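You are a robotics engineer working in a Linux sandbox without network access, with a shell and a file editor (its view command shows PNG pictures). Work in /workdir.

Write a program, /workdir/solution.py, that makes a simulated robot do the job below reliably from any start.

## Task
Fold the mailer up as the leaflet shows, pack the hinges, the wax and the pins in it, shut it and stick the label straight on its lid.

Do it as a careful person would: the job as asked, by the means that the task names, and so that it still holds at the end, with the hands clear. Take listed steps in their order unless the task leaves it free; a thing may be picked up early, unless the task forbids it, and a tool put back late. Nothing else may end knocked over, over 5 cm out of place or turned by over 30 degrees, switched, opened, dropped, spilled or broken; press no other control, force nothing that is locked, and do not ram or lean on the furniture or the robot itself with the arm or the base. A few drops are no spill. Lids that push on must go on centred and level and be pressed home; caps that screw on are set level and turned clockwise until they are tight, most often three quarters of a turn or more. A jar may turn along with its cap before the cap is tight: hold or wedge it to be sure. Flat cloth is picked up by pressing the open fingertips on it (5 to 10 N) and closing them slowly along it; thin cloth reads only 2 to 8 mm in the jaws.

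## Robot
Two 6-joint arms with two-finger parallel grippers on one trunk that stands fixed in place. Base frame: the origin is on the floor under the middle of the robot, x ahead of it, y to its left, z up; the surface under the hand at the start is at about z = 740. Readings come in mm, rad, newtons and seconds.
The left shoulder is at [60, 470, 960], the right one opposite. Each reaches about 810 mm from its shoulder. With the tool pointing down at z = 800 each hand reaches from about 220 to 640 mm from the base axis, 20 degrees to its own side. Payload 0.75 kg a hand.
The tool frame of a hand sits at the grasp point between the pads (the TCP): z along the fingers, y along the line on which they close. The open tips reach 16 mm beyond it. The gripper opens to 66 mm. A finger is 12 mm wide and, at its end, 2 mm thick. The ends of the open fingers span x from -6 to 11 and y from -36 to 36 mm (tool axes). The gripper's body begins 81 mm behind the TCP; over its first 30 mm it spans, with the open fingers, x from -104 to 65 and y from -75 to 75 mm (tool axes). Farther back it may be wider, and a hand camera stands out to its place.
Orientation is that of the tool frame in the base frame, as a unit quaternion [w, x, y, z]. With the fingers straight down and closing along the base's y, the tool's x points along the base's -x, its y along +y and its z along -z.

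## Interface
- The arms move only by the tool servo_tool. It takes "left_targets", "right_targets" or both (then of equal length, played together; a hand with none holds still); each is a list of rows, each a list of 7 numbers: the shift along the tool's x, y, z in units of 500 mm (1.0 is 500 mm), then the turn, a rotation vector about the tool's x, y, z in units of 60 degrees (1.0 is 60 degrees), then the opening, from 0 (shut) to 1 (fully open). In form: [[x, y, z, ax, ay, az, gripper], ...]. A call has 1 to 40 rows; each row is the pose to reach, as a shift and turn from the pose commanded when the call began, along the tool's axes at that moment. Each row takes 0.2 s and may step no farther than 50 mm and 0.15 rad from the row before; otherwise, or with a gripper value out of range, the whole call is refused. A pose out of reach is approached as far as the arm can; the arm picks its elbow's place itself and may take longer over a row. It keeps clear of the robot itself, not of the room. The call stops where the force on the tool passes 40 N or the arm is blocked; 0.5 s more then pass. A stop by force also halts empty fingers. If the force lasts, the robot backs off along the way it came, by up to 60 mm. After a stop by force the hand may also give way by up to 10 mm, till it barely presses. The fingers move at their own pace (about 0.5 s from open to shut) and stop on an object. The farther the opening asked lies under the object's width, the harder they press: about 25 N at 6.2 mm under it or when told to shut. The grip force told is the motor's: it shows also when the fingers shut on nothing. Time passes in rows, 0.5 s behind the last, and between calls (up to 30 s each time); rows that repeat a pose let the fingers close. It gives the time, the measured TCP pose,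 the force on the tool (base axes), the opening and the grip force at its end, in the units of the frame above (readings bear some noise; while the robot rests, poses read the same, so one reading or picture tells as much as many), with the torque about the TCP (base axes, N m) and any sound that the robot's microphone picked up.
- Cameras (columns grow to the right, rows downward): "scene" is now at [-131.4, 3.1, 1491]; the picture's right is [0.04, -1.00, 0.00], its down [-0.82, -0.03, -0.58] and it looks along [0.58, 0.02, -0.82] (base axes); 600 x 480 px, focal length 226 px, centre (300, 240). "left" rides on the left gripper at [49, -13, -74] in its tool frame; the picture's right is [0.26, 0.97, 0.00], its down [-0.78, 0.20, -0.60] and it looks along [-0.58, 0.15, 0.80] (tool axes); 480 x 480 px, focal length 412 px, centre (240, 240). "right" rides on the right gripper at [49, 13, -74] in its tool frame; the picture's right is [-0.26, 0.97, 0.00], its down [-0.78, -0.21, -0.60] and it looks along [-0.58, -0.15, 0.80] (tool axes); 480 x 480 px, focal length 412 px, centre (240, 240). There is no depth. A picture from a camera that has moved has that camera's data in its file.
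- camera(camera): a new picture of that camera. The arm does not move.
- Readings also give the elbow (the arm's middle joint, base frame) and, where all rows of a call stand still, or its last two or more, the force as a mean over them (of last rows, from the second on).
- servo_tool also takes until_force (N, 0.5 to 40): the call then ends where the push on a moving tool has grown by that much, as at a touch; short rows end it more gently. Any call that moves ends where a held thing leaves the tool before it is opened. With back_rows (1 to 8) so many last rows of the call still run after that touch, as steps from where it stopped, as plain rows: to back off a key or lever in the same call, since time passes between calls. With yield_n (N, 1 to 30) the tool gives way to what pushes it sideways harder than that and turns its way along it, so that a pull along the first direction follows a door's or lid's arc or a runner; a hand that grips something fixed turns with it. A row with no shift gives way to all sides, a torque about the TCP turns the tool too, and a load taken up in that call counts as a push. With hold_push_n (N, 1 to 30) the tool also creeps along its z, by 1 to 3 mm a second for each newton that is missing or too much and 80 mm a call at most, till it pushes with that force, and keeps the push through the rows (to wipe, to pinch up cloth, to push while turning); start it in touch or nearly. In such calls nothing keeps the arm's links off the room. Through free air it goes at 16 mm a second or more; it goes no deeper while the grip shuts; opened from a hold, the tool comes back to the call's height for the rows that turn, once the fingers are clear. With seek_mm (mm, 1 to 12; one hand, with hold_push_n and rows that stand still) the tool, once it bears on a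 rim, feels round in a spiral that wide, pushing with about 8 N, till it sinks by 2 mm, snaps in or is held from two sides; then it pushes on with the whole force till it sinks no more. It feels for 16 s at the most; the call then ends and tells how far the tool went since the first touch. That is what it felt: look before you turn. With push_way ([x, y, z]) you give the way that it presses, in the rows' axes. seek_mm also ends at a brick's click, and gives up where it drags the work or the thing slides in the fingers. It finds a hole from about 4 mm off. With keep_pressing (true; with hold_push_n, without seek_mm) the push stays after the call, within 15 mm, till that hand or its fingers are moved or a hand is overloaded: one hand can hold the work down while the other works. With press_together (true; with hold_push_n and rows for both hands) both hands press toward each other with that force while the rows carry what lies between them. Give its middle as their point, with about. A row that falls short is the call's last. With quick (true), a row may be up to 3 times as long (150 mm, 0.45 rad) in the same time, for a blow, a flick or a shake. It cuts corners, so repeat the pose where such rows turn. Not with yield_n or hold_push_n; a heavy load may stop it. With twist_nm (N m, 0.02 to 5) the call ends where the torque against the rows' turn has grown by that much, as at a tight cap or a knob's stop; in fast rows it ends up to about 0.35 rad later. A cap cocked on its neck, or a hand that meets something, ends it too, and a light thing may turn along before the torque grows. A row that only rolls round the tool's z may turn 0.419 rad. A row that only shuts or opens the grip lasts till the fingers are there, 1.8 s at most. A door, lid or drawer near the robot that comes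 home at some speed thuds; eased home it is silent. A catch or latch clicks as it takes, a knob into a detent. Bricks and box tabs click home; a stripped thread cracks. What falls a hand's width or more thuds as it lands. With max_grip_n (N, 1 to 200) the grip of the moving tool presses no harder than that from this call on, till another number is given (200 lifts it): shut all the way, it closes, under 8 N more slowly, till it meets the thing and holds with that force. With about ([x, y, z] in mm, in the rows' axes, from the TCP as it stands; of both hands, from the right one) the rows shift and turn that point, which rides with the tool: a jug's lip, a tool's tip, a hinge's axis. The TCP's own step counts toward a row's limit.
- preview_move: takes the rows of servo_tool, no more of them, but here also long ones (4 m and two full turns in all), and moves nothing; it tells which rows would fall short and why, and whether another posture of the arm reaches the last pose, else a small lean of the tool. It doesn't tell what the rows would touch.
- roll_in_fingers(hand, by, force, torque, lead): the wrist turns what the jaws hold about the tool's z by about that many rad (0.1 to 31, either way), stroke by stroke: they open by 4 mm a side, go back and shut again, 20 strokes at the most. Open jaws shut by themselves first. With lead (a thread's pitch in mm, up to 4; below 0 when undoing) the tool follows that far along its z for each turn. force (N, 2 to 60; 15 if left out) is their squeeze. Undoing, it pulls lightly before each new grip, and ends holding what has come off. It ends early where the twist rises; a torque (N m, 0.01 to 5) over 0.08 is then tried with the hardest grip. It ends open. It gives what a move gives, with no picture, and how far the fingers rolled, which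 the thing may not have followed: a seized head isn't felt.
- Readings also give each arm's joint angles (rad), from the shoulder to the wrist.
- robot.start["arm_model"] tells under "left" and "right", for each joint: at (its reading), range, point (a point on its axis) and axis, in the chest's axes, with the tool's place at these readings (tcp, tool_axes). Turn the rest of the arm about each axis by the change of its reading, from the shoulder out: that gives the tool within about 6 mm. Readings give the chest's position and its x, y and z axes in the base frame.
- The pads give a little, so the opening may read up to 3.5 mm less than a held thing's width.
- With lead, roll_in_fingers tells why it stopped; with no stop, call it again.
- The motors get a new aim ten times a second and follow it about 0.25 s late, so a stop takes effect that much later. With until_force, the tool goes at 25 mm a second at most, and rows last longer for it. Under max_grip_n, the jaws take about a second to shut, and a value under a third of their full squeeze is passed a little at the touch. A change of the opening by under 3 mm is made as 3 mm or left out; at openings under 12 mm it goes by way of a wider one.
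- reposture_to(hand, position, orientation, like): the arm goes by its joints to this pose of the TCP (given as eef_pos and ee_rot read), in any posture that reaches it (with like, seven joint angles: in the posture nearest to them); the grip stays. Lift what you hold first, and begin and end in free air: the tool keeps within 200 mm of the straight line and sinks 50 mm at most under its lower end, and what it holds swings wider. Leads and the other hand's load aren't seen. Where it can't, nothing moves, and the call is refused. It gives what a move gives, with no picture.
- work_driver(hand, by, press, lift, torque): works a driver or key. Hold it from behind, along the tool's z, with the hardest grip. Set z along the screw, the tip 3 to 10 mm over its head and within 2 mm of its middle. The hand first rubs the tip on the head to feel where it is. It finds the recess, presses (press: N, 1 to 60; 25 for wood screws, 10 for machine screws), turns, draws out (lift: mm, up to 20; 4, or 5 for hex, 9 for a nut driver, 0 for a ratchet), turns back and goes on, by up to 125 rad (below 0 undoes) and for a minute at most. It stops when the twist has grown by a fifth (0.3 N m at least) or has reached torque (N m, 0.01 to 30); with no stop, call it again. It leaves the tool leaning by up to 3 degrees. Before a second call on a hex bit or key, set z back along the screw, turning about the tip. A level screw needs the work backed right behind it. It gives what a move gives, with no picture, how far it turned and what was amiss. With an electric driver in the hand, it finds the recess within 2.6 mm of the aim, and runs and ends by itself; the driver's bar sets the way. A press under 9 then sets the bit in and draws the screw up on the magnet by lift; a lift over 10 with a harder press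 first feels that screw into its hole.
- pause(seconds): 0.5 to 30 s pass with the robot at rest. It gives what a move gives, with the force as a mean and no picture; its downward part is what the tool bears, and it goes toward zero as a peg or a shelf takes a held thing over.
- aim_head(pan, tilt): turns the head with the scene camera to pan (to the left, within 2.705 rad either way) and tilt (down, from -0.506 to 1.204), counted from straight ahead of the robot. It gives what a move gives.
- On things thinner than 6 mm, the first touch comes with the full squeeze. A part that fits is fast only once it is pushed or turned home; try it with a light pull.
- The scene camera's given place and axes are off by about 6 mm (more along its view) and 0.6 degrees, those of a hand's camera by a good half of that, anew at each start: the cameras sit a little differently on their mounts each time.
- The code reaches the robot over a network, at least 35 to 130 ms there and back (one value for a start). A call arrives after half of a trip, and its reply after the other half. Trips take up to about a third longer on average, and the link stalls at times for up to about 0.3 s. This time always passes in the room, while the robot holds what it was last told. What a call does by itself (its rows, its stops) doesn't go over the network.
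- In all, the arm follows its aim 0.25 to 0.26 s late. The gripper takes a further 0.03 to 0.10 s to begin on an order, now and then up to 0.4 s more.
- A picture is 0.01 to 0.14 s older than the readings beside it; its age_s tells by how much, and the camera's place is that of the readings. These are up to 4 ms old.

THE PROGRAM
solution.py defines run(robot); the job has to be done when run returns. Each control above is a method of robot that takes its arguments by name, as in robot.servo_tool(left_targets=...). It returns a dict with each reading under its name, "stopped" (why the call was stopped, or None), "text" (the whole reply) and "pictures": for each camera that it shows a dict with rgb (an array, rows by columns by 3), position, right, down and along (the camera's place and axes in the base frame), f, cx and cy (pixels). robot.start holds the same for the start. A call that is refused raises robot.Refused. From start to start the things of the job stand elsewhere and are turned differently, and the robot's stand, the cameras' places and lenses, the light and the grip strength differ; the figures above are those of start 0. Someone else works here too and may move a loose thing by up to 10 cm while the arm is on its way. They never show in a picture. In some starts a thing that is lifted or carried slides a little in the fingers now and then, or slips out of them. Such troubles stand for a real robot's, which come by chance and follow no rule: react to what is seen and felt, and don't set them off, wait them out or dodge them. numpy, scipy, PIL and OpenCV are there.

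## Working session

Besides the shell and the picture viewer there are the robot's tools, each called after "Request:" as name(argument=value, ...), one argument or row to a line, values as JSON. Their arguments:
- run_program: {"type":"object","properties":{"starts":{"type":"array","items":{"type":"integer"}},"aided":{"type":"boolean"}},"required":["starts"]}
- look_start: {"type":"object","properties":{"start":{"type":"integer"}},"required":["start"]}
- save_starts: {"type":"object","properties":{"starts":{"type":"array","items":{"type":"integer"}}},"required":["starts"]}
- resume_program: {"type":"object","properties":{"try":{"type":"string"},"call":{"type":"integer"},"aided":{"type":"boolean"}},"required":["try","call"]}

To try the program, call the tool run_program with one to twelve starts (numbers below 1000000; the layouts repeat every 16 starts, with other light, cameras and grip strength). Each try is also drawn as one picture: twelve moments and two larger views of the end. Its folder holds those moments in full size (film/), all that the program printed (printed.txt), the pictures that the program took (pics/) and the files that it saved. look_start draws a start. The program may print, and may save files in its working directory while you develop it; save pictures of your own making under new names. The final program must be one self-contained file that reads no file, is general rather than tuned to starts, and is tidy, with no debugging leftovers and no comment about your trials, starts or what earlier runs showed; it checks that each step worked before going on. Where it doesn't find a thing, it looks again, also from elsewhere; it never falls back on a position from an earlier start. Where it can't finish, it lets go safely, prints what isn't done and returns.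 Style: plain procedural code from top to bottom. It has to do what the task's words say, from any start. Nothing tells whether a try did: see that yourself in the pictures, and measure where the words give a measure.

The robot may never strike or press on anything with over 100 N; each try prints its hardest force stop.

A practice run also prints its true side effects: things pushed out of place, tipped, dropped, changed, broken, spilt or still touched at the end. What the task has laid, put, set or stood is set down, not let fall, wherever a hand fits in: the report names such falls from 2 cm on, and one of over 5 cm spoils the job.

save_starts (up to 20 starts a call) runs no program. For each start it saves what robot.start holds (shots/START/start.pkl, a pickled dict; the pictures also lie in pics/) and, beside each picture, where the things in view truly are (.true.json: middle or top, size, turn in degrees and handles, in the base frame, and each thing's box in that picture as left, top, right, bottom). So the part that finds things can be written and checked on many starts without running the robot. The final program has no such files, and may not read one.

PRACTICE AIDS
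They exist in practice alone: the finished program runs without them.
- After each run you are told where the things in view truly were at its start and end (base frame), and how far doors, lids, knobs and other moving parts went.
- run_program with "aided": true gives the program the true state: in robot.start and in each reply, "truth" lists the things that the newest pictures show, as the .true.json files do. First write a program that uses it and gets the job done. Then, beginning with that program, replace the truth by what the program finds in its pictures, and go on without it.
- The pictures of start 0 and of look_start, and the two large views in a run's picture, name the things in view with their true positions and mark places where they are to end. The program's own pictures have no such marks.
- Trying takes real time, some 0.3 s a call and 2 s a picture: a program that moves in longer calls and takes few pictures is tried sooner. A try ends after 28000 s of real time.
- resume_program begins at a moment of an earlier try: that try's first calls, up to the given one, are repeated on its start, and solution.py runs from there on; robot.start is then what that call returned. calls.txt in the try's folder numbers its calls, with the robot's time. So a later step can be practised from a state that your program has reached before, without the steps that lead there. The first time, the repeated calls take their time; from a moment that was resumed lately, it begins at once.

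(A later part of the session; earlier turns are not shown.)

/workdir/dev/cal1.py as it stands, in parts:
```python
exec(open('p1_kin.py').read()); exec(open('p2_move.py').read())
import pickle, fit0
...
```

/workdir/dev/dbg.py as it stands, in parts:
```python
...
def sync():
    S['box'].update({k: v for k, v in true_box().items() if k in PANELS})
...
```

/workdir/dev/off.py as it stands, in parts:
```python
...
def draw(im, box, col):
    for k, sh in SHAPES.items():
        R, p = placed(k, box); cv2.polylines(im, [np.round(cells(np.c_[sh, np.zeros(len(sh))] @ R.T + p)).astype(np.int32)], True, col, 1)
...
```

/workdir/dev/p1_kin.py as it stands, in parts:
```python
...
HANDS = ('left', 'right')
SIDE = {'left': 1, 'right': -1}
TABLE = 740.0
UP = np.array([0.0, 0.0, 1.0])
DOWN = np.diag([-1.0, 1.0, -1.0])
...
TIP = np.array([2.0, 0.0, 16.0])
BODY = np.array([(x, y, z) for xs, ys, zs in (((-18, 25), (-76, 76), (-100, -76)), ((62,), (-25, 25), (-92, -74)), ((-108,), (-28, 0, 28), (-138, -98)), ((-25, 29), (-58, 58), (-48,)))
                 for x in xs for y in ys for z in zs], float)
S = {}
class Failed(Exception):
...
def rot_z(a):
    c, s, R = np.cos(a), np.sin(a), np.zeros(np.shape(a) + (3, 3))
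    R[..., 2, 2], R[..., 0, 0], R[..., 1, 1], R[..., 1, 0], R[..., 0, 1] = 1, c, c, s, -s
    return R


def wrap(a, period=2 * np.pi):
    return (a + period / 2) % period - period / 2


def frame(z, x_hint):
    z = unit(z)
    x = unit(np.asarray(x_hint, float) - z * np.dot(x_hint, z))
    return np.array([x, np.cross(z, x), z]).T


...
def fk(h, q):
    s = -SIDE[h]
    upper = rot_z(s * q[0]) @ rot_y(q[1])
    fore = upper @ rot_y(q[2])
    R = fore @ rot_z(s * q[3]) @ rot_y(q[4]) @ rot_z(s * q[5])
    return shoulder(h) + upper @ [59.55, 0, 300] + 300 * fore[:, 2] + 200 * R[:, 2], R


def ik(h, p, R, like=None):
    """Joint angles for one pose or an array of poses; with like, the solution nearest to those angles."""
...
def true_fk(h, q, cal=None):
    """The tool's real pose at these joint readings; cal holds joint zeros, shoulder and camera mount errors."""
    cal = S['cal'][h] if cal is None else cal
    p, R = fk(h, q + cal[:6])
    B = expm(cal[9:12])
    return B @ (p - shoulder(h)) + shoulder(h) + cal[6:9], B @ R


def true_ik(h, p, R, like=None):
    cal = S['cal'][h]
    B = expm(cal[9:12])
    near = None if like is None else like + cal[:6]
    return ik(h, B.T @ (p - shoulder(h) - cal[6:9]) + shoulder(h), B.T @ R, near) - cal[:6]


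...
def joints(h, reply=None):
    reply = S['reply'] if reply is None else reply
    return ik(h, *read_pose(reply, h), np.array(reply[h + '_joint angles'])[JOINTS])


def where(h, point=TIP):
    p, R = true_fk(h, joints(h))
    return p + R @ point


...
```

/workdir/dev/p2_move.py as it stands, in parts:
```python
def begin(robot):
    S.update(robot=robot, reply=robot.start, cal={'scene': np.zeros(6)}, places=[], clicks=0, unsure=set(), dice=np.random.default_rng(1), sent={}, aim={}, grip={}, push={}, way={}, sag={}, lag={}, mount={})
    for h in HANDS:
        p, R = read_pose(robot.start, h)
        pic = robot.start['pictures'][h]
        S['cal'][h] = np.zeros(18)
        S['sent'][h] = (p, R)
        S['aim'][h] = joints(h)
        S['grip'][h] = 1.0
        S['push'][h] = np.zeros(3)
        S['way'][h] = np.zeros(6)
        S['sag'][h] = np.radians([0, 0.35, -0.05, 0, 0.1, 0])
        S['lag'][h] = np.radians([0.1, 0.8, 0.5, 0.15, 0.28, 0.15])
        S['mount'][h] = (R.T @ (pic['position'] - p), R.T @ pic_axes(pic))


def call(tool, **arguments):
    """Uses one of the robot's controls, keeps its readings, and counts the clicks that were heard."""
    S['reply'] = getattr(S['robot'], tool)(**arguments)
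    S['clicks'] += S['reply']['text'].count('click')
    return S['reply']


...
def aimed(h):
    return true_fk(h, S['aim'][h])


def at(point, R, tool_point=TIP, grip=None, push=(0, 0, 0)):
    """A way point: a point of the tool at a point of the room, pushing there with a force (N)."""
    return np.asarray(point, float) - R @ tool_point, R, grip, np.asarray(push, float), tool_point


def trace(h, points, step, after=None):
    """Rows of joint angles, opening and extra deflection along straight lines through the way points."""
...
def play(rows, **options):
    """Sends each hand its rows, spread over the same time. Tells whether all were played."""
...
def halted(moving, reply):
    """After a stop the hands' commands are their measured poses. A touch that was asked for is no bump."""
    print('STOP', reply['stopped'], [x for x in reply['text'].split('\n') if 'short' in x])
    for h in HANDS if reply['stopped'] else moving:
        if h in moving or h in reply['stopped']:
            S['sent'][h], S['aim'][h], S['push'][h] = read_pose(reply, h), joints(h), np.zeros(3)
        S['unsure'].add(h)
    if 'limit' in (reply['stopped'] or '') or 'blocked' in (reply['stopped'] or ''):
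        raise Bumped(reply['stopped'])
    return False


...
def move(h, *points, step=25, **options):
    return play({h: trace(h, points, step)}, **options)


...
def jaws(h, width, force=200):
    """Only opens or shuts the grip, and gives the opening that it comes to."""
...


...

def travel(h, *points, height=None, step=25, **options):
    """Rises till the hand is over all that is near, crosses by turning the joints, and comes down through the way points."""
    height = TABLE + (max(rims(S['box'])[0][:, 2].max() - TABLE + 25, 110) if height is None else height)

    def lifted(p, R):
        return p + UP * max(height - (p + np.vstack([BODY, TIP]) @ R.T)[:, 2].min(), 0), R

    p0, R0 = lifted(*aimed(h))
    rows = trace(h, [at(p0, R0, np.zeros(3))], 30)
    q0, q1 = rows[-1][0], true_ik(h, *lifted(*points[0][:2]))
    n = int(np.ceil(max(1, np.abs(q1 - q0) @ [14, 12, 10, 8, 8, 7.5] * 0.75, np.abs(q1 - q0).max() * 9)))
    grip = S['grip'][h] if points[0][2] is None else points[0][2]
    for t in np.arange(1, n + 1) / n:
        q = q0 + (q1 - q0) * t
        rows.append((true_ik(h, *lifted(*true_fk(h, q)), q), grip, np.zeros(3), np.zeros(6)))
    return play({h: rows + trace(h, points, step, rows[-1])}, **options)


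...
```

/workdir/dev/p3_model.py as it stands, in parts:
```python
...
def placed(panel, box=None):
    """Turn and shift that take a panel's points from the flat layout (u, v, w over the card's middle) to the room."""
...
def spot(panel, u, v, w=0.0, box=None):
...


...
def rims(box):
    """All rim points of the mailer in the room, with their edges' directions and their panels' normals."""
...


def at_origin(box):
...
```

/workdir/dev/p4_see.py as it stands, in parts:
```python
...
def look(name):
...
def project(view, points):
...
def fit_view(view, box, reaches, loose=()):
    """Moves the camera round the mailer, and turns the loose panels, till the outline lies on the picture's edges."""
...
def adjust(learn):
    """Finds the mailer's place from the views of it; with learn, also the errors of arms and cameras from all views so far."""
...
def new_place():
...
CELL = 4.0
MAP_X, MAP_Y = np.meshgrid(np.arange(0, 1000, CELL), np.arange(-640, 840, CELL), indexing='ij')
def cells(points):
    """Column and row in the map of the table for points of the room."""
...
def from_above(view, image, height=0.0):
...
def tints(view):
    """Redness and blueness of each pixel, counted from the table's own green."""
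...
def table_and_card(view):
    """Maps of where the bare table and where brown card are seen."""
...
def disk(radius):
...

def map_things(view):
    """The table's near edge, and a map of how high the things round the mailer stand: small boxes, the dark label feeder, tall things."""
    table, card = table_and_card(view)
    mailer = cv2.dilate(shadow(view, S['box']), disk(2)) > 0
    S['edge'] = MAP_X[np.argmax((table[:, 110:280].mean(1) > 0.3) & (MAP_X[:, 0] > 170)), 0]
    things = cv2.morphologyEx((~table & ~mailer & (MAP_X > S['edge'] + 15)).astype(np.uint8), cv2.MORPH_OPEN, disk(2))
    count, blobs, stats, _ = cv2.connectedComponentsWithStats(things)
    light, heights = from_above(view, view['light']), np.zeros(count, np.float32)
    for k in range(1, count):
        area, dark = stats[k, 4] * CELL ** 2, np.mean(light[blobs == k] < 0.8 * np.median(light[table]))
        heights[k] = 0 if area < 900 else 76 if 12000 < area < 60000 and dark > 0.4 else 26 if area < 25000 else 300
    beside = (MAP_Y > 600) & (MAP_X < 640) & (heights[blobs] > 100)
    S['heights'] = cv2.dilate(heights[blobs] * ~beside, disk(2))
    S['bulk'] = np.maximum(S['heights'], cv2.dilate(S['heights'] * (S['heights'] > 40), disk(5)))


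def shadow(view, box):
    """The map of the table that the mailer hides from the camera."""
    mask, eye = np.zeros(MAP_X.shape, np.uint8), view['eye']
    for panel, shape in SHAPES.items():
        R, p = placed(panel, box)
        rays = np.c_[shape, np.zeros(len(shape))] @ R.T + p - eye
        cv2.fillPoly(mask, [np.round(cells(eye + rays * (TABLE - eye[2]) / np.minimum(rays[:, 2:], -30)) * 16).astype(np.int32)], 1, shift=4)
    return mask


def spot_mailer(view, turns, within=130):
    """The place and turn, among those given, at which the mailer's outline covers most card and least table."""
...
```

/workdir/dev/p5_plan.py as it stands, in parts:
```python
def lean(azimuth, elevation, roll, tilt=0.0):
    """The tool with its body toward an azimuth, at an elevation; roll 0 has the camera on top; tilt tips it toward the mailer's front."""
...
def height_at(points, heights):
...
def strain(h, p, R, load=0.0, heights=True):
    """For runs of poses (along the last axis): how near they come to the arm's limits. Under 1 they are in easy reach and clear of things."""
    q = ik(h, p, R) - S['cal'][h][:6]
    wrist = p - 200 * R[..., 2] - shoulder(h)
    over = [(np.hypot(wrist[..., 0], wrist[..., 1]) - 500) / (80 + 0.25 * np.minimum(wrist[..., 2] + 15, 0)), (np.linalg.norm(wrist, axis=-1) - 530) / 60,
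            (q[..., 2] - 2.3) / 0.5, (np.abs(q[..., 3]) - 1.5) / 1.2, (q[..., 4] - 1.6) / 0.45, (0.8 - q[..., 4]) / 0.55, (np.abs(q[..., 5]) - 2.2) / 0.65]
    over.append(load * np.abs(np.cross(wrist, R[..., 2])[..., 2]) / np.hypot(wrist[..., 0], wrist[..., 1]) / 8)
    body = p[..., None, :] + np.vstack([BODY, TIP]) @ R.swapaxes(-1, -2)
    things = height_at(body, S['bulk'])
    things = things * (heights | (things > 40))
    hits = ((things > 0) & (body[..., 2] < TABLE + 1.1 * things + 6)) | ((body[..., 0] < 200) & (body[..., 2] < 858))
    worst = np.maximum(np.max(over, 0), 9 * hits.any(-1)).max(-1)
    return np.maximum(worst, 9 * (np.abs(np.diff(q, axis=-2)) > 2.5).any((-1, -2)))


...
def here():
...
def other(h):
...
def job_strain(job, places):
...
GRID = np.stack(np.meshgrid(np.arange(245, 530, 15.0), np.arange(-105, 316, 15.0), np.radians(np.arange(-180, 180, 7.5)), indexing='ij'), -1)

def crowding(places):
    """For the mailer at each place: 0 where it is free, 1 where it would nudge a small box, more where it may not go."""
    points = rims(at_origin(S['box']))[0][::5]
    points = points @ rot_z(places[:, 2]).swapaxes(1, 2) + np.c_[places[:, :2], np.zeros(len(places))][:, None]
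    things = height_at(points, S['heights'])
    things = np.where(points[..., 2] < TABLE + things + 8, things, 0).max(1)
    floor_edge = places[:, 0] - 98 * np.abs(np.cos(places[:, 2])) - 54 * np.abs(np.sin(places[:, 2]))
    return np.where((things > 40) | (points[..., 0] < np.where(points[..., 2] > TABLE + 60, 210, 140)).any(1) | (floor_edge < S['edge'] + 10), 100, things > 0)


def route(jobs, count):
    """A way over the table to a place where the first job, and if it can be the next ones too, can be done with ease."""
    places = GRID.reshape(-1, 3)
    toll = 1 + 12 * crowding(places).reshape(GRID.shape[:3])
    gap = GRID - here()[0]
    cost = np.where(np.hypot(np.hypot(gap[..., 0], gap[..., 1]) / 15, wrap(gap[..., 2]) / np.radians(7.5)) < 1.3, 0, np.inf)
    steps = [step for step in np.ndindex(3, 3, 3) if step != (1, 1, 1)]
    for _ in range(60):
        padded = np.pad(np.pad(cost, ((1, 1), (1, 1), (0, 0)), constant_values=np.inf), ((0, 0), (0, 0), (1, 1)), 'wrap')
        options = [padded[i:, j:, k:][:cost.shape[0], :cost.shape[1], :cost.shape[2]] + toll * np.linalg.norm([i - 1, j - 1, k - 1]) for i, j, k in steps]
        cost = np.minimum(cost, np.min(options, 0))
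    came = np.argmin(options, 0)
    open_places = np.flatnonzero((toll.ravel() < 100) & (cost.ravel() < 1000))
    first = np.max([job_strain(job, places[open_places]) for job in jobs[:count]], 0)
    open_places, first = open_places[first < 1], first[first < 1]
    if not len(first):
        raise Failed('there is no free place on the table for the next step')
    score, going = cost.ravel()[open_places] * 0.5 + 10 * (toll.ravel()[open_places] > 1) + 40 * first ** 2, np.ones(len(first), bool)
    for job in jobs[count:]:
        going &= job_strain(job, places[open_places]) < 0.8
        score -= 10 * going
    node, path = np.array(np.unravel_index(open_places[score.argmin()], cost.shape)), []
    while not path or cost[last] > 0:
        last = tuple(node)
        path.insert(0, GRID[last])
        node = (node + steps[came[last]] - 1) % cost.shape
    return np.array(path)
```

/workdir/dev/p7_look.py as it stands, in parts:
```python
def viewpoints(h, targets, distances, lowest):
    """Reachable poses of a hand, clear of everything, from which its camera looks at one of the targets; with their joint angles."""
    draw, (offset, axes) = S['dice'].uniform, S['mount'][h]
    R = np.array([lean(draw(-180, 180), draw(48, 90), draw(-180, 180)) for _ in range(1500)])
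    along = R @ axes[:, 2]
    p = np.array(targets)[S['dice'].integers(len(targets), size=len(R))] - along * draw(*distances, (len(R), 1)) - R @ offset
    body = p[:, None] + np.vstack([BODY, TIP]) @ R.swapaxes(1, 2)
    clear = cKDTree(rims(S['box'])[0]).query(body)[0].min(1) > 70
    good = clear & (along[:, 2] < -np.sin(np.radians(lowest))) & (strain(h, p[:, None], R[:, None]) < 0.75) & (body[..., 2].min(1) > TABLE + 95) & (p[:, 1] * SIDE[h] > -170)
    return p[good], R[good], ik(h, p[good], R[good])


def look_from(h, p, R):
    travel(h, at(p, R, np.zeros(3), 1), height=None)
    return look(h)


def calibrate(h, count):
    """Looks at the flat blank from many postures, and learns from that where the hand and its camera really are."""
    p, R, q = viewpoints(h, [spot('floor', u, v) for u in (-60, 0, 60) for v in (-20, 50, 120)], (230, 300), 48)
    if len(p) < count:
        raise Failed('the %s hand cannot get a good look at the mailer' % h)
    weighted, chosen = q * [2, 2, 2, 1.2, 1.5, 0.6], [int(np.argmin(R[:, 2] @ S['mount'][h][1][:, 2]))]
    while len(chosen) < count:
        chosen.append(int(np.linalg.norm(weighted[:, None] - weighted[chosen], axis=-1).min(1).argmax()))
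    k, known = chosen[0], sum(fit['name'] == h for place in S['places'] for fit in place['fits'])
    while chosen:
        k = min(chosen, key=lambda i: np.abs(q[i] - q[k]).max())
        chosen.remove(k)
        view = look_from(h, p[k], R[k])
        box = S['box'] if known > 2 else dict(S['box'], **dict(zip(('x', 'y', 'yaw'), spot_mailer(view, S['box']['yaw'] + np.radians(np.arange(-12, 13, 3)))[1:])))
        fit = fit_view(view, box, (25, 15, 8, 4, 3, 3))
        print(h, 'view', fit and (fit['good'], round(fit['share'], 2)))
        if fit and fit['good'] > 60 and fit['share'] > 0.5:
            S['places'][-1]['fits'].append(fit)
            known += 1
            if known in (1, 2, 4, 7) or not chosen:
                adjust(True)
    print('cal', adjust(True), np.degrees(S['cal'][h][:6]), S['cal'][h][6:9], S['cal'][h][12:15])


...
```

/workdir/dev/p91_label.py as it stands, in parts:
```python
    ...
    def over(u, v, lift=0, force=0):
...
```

View /workdir/m.png

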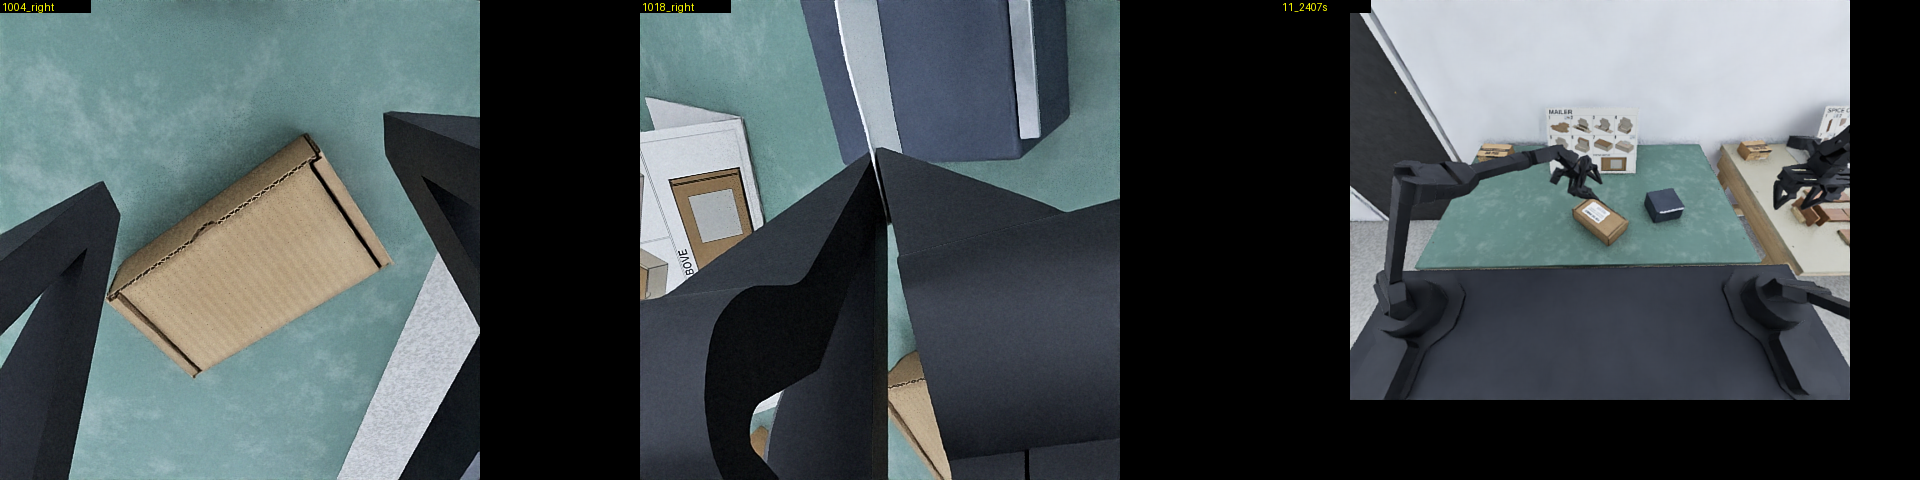

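```bash
cd /workdir/dev; python - <<'E'
def edit(name, pairs):
    s = open(name).read()
    for a, b in pairs:
        if isinstance(a, tuple):
            i = s.index(a[0]); j = s.index(a[1], i) if a[1] else len(s); s = s[:i] + b + s[j:]
        else:
            assert a in s, (name, a); s = s.replace(a, b)
    open(name, 'w').write(s)
open('ed.py', 'w').write('''def edit(name, pairs):
    s = open('/workdir/dev/' + name).read()
    for a, b in pairs:
        if isinstance(a, tuple):
            i = s.index(a[0]); j = s.index(a[1], i) if a[1] else len(s); s = s[:i] + b + s[j:]
        else:
            assert a in s, (name, a); s = s.replace(a, b)
    open('/workdir/dev/' + name, 'w').write(s)
''')
edit('p2_move.py', [
("clicks=0, unsure=set(),", "clicks=0, unsure=set(), trained=[], items={},\n            "),
("""    print('STOP', reply['stopped'], [x for x in reply['text'].split('\\n') if 'short' in x])\n""", ""),
(('def travel', None), '''def travel(h, *points, lift=None, step=25, **options):
    """Rises till the hand is over all that is near, crosses by turning the joints, and comes down through the way points."""
    height = max(rims(S['box'])[0][:, 2].max() + 25, TABLE + 110)
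    lift = lift or (lambda p, R: height - (p + np.vstack([BODY, TIP]) @ R.T)[:, 2].min())

    def lifted(p, R):
        return p + UP * max(lift(p, R), 0), R

    q0, q1 = true_ik(h, *lifted(*aimed(h)), S['aim'][h]), true_ik(h, *lifted(*points[0][:2]))
    n = int(np.ceil(max(1, np.abs(q1 - q0) @ [14, 12, 10, 8, 8, 7.5] * 0.75, np.abs(q1 - q0).max() * 9)))
    middles = np.linspace(q0, q1, n + 1)
    poses = [true_fk(h, q) for q in middles]
    lifts = np.array([lift(p, R) for p, R in poses])
    lifts = np.maximum((lifts - 12 * np.maximum(np.abs(np.arange(n + 1)[:, None] - np.arange(n + 1)) - 1, 0)).max(1), 0)
    rows = trace(h, [at(poses[0][0] + lifts[0] * UP, poses[0][1], np.zeros(3))], 30)
    grip = S['grip'][h] if points[0][2] is None else points[0][2]
    rows += [(true_ik(h, p + up * UP, R, q), grip, np.zeros(3), np.zeros(6)) for q, (p, R), up in zip(middles[1:], poses[1:], lifts[1:])]
    return play({h: rows + trace(h, points, step, rows[-1])}, **options)


def park(h):
    """Takes a hand out of the way. After a stop it also sets the robot's command anew, since that is then not known exactly."""
    home = at([230, 480 * SIDE[h], 1060], DOWN, grip=1)
    if np.linalg.norm(aimed(h)[0] - home[0]) > 25:
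        travel(h, home)
    if h in S['unsure']:
        p, R = fk(h, S['aim'][h])
        call('reposture_to', hand=h, position=p.tolist(), orientation=np.roll(Rot.from_matrix(R).as_quat(), 1).tolist(), like=np.insert(S['aim'][h], 2, 0).tolist())
        S['sent'][h] = p, R
        S['unsure'].remove(h)


def back_out():
    """Both hands let go, draw back the way they point, and park."""
    for h in sorted(HANDS, key=lambda hand: -where(hand)[2]):
        for _ in range(3):
            try:
                p, R = true_fk(h, joints(h))
                if p[2] < TABLE + 220:
                    jaws(h, min(S['reply'][h + '_gripper_width'] + 12, 66))
                    move(h, at(p - 3 * R[:, 2], R, np.zeros(3)), at(p - 60 * R[:, 2] + 20 * UP, R, np.zeros(3)), step=12)
                park(h)
                break
            except (Bumped, S['robot'].Refused):
                pass
''')])
edit('p4_see.py', [
(('def map_things', 'def shadow'), '''def footprint(points):
    """The map of the cells that lie within the outline of some points."""
    return cv2.fillConvexPoly(np.zeros(MAP_X.shape, np.uint8), cv2.convexHull(np.round(cells(points)).astype(np.int32)), 1)


def map_things(view):
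    """Maps the table top, and how high the things round the mailer stand: small boxes, the dark label feeder, tall things."""
    table, card = table_and_card(view)
    _, blobs, stats, _ = cv2.connectedComponentsWithStats(cv2.morphologyEx(table.astype(np.uint8), cv2.MORPH_OPEN, disk(3)))
    green = np.isin(blobs, 1 + np.flatnonzero(stats[1:, 4] * CELL ** 2 > 60000))
    S['table'] = footprint(np.c_[MAP_X[green], MAP_Y[green]])
    small = sum((footprint(item_corners(*item)) for item in S['items'].values() if not in_mailer(item)), 0 * S['table'])
    known = (cv2.dilate(shadow(view, S['box']), disk(3)) > 0) | (cv2.dilate(small, disk(7)) > 0) | (card & (MAP_X < 720))
    things = ~table & ~known & (cv2.erode(S['table'], disk(4)) > 0) & (np.abs(MAP_Y) < 720)
    count, blobs, stats, _ = cv2.connectedComponentsWithStats(cv2.morphologyEx(things.astype(np.uint8), cv2.MORPH_OPEN, disk(2)))
    light, heights = from_above(view, view['light']), np.zeros(count, np.float32)
    for k in range(1, count):
        area, dark = stats[k, 4] * CELL ** 2, np.mean(light[blobs == k] < 0.8 * np.median(light[table]))
        heights[k] = 0 if area < 900 else 76 if area > 12000 and dark > 0.4 else 300 if MAP_X[blobs == k].max() > 760 else 26
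    S['heights'] = cv2.dilate(np.maximum(heights[blobs], 26 * small.astype(np.float32)), disk(2))
    S['bulk'] = np.maximum(S['heights'], cv2.dilate(S['heights'] * (S['heights'] > 40), disk(5)))
    S['free'] = cv2.morphologyEx(table.astype(np.uint8), cv2.MORPH_CLOSE, disk(2)) * (S['heights'] == 0)


''')])
open('p4_see.py', 'a').write('''

ITEMS = {'wax': (85, 36, 20), 'hinges': (88, 44, 26), 'pins': (60, 40, 24)}


def item_corners(place, size):
    """The corners of a small box that stands at (x, y, yaw, height of its foot)."""
    return np.array([(a, b, c) for c in (1, 0) for a in (-0.5, 0.5) for b in (-0.5, 0.5)]) * size @ rot_z(place[2]).T + [place[0], place[1], TABLE + place[3]]


def in_box_frame(points):
    M, origin = placed('floor')
    return (points - origin) @ M


def in_mailer(item):
    return S['box']['outer+'] > 60 and (np.abs(in_box_frame(item_corners(*item).mean(0))[:2]) < [92, 54]).all()


def item_tint(view, name):
    """Above 0 where a pixel has the colour of the orange, the blue or the green box."""
    red, blue = tints(view)
    return {'wax': red - blue - 0.8, 'hinges': blue - red - 0.55, 'pins': 3 * np.minimum(-red, -blue) - 0.25}[name] * (view['light'] > 28)


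def item_mask(view, name):
    """The largest patch of a small box's colour, with its white band and print closed over."""
    colour = cv2.morphologyEx((item_tint(view, name) > 0).astype(np.uint8), cv2.MORPH_OPEN, disk(2))
    count, blobs, stats, _ = cv2.connectedComponentsWithStats(cv2.morphologyEx(colour, cv2.MORPH_CLOSE, disk(24)))
    return blobs == (1 + stats[1:, 4].argmax() if count > 1 else -1)


def item_in(view, name):
    """A small box as a picture from above shows it, lying flat or on its side, and how many pixels its outline misses by."""
    pixels = np.argwhere(item_mask(view, name))[:, ::-1]
    if len(pixels) < 1000:
        return None, np.inf
    ways, (length, width, height) = rot_z(np.arange(0, 6.28, 0.15))[:, :2, 0], ITEMS[name]
    extent, ray = (pixels @ ways.T).max(0) + 0.5, view['axes'] @ [*(pixels.mean(0) - view['centre']) / view['f'], 1]
    x, y, _ = view['eye'] + ray * (TABLE + height - view['eye'][2]) / ray[2]
    foot = 3.0 * in_mailer(((x, y, 0, 0), ITEMS[name]))
    fits = [(least_squares(lambda a: (project(view, item_corners((*a, foot), size)) @ ways.T).max(0) - extent, [x, y, yaw], x_scale=[1, 1, 0.03], loss='soft_l1'), size)
            for size in ((length, width, height), (length, height, width)) for yaw in (0, 1, 2)]
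    fit, size = min(fits, key=lambda option: option[0].cost * (1 if option[1][2] == height else 2))
    return (np.r_[fit.x, foot], size), np.abs(fit.fun).mean()


def item_spots(view, name):
    """The places on the table where the scene camera shows most of a small box's colour."""
    score = cv2.GaussianBlur(from_above(view, np.clip(item_tint(view, name) + 0.05, 0, 0.3) * (view['light'] > 28), 15), (0, 0), 5)
    score, spots = score * S['table'] * (MAP_X < 740) * (MAP_Y > -120), []
    for _ in range(2):
        spots.append(np.array([MAP_X.flat[score.argmax()], MAP_Y.flat[score.argmax()]]))
        score = score * (np.hypot(MAP_X - spots[-1][0], MAP_Y - spots[-1][1]) > 120)
    return spots
''')
edit('p5_plan.py', [
("""    worst = np.maximum(np.max(over, 0), 9 * hits.any(-1)).max(-1)""",
"""    off_table = (body[..., -1, 2] < TABLE + 6) & (height_at(body[..., -1, :], S['table']) == 0)
    worst = np.maximum(np.max(over, 0), 9 * (hits.any(-1) | off_table)).max(-1)"""),
(('def crowding', '    toll ='), '''def crowding(places):
    """For the mailer at each place: 0 where it is free, 1 where it would nudge a small box, more where it may not go."""
    points = np.vstack([rims(at_origin(S['box']))[0][::5], [(u, v, TABLE) for u in (-104, 104) for v in (-60, 60)]])
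    points = points @ rot_z(places[:, 2]).swapaxes(1, 2) + np.c_[places[:, :2], np.zeros(len(places))][:, None]
    things = height_at(points, S['heights'])
    things = np.where(points[..., 2] < TABLE + things + 8, things, 0).max(1)
    on_table = height_at(points[:, -4:], S['table']).all(1)
    return np.where((things > 40) | (points[..., 0] < np.where(points[..., 2] > TABLE + 60, 210, 140)).any(1) | ~on_table, 100, things > 0)


def route(jobs, later):
    """A way over the table to a place where one of the jobs, and if it can be more of them and the later ones too, can be done with ease."""
    places = GRID.reshape(-1, 3)
'''),
(("    first = np.max(", "    node, path ="), '''    strains = np.array([job_strain(job, places[open_places]) for job in jobs])
    open_places, strains = open_places[strains.min(0) < 0.93], strains[:, strains.min(0) < 0.93]
    if not len(open_places):
        raise Failed('there is no free place on the table for the next step')
    score, going = cost.ravel()[open_places] * 0.5 + 10 * (toll.ravel()[open_places] > 1) + 40 * strains.min(0) ** 2 - 14 * (strains < 0.75).sum(0), 1
    for job, worth in later:
        going = np.minimum(going, np.clip((0.95 - job_strain(job, places[open_places])) / 0.25, 0, 1))
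        score -= worth * going
''')])
open('p7_look.py', 'w').write('''def viewpoints(h, targets, distances, lowest):
    """Reachable poses of a hand, clear of everything, from which its camera looks at one of the targets; with their joint angles."""
    draw, (offset, axes) = S['dice'].uniform, S['mount'][h]
    R = np.array([lean(draw(-180, 180), draw(48, 90), draw(-180, 180)) for _ in range(2500)])
    along = R @ axes[:, 2]
    p = np.array(targets)[S['dice'].integers(len(targets), size=len(R))] - along * draw(*distances, (len(R), 1)) - R @ offset
    body = p[:, None] + np.vstack([BODY, TIP]) @ R.swapaxes(1, 2)
    clear = cKDTree(rims(S['box'])[0]).query(body)[0].min(1) > 70
    good = clear & (along[:, 2] < -np.sin(np.radians(lowest))) & (strain(h, p[:, None], R[:, None]) < 0.75) & (body[..., 2].min(1) > TABLE + 95) & (p[:, 1] * SIDE[h] > -170)
    return p[good], R[good], ik(h, p[good], R[good])


def look_from(h, p, R):
    travel(h, at(p, R, np.zeros(3), 1))
    return look(h)


def look_down(h, target, distance):
    """A picture of a point from as nearly straight above as the hand can get."""
    offset, axes = S['mount'][h]
    ways = [(frame(lean(azimuth, elevation, 0)[:, 2], rot_z(np.radians(spin))[:, 0]) @ axes.T, (90 - elevation) / 40)
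            for spin in range(0, 360, 20) for azimuth, elevation in [(0, 90)] + [(a, e) for e in (78, 66, 54) for a in range(0, 360, 45)]]
    R = np.array([R for R, _ in ways])
    p = target - distance * R @ axes[:, 2] - R @ offset
    near = cKDTree(rims(S['box'])[0]).query(p[:, None] + np.vstack([BODY, TIP + [0, 35, 0], TIP - [0, 35, 0]]) @ R.swapaxes(1, 2))[0].min(1) < 40
    strains = strain(h, p[:, None], R[:, None]) + 9 * near
    k = np.argmin(np.where(strains < 0.95, np.maximum(strains, 0.5) + [price for _, price in ways] + 0.05 * np.abs(ik(h, p, R) - S['aim'][h]).max(1), 99 + strains))
    return look_from(h, p[k], R[k]) if strains[k] < 0.95 else look(h)


def find_in_scene(turns, within):
    """With both hands out of the way, finds the mailer roughly in the scene camera's picture and maps what stands round it."""
    for h in HANDS:
        park(h)
    view, box = look('scene'), S['box']
    _, box['x'], box['y'], box['yaw'] = spot_mailer(view, box['yaw'] + np.radians(np.arange(-turns, turns + 1, 4)), within)
    new_place()
    add_fit(fit_view(view, box, (4, 3, 2)), 30, 0.3)
    map_things(view)
    return view


def add_fit(fit, count, share):
    """Corrects the mailer's place by a fitted view, if enough of the outline was found in it."""
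    if fit is None or fit['good'] < count or fit['share'] < share:
        return False
    S['places'][-1]['fits'].append(fit)
    adjust(False)
    return True


def blank_views(h):
    return viewpoints(h, [spot('floor', u, v) for u in (-60, 0, 60) for v in (-20, 50, 120)], (230, 300), 48)


def calibrate(h, count=14):
    """Looks at the flat blank from many postures, and learns from that where the hand and its camera really are."""
    for _ in range(3):
        find_in_scene(180, 400)
        before, cal, (p, R, q) = here()[0], dict(S['cal']), blank_views(h)
        if len(p) < count:
            break
        weighted, chosen, known = q * [2, 2, 2, 1.2, 1.5, 0.6], [int(np.argmin(R[:, 2] @ S['mount'][h][1][:, 2]))], 0
        while len(chosen) < count:
            chosen.append(int(np.linalg.norm(weighted[:, None] - weighted[chosen], axis=-1).min(1).argmax()))
        k = chosen[0]
        while chosen:
            k = min(chosen, key=lambda i: np.abs(q[i] - q[k]).max())
            chosen.remove(k)
            view = look_from(h, p[k], R[k])
            box = S['box'] if known > 2 else dict(S['box'], **dict(zip(('x', 'y', 'yaw'), spot_mailer(view, S['box']['yaw'] + np.radians(np.arange(-12, 13, 3)))[1:])))
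            fit = fit_view(view, box, (25, 15, 8, 4, 3, 3))
            if fit and fit['good'] > 55 and fit['share'] > 0.45:
                S['places'][-1]['fits'].append(fit)
                known += 1
                if known in (1, 2, 4, 7):
                    adjust(True)
        misfit, place = adjust(True), S['places'][-1]
        before = here()[0]
        find_in_scene(180, 400)
        if known > count / 2 and misfit < 1 and np.linalg.norm((here()[0] - before)[:2]) < 10 and abs(wrap(here()[0, 2] - before[2])) < 0.05:
            S['trained'].append(h)
            return
        place['fits'], S['cal'] = [], cal
    raise Failed('the %s hand cannot get a good look at the mailer' % h)


def locate(h=None):
    """Finds the mailer's place and the angles of its panels by a hand's camera from two sides; where that fails, it searches more widely."""
    box = S['box']
    for search in range(4):
        if search:
            find_in_scene(40 if search < 2 else 180, 250)
        choices = {hand: viewpoints(hand, [spot('floor', 0, 15)], (290, 400), 52) for hand in S['trained']}
        if h is None or search or len(choices[h][0]) < 40:
            h = max(choices, key=lambda hand: len(choices[hand][0]))
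        park(other(h))
        p, R, q = choices[h]
        cost, views = np.abs(q - S['aim'][h]).max(1), []
        for _ in range(min(2, len(p))):
            views.append(look_from(h, p[cost.argmin()], R[cost.argmin()]))
            cost -= np.linalg.norm((p + R @ S['mount'][h][0] - views[-1]['eye'])[:, :2], axis=1) / 60
        if views and measure(views):
            return
    raise Failed('the mailer cannot be seen well enough')


def measure(views):
    box = S['box']
    _, box['x'], box['y'], box['yaw'] = max(spot_mailer(view, box['yaw'] + np.radians(np.arange(-24, 25, 3))) for view in views)
    sync()
    new_place()
    return sum([add_fit(fit_view(view, box, (14, 8, 4, 3, 3)), 40, 0.35) for view in views]) > 0
''')
E
```

```text
(no output)
```

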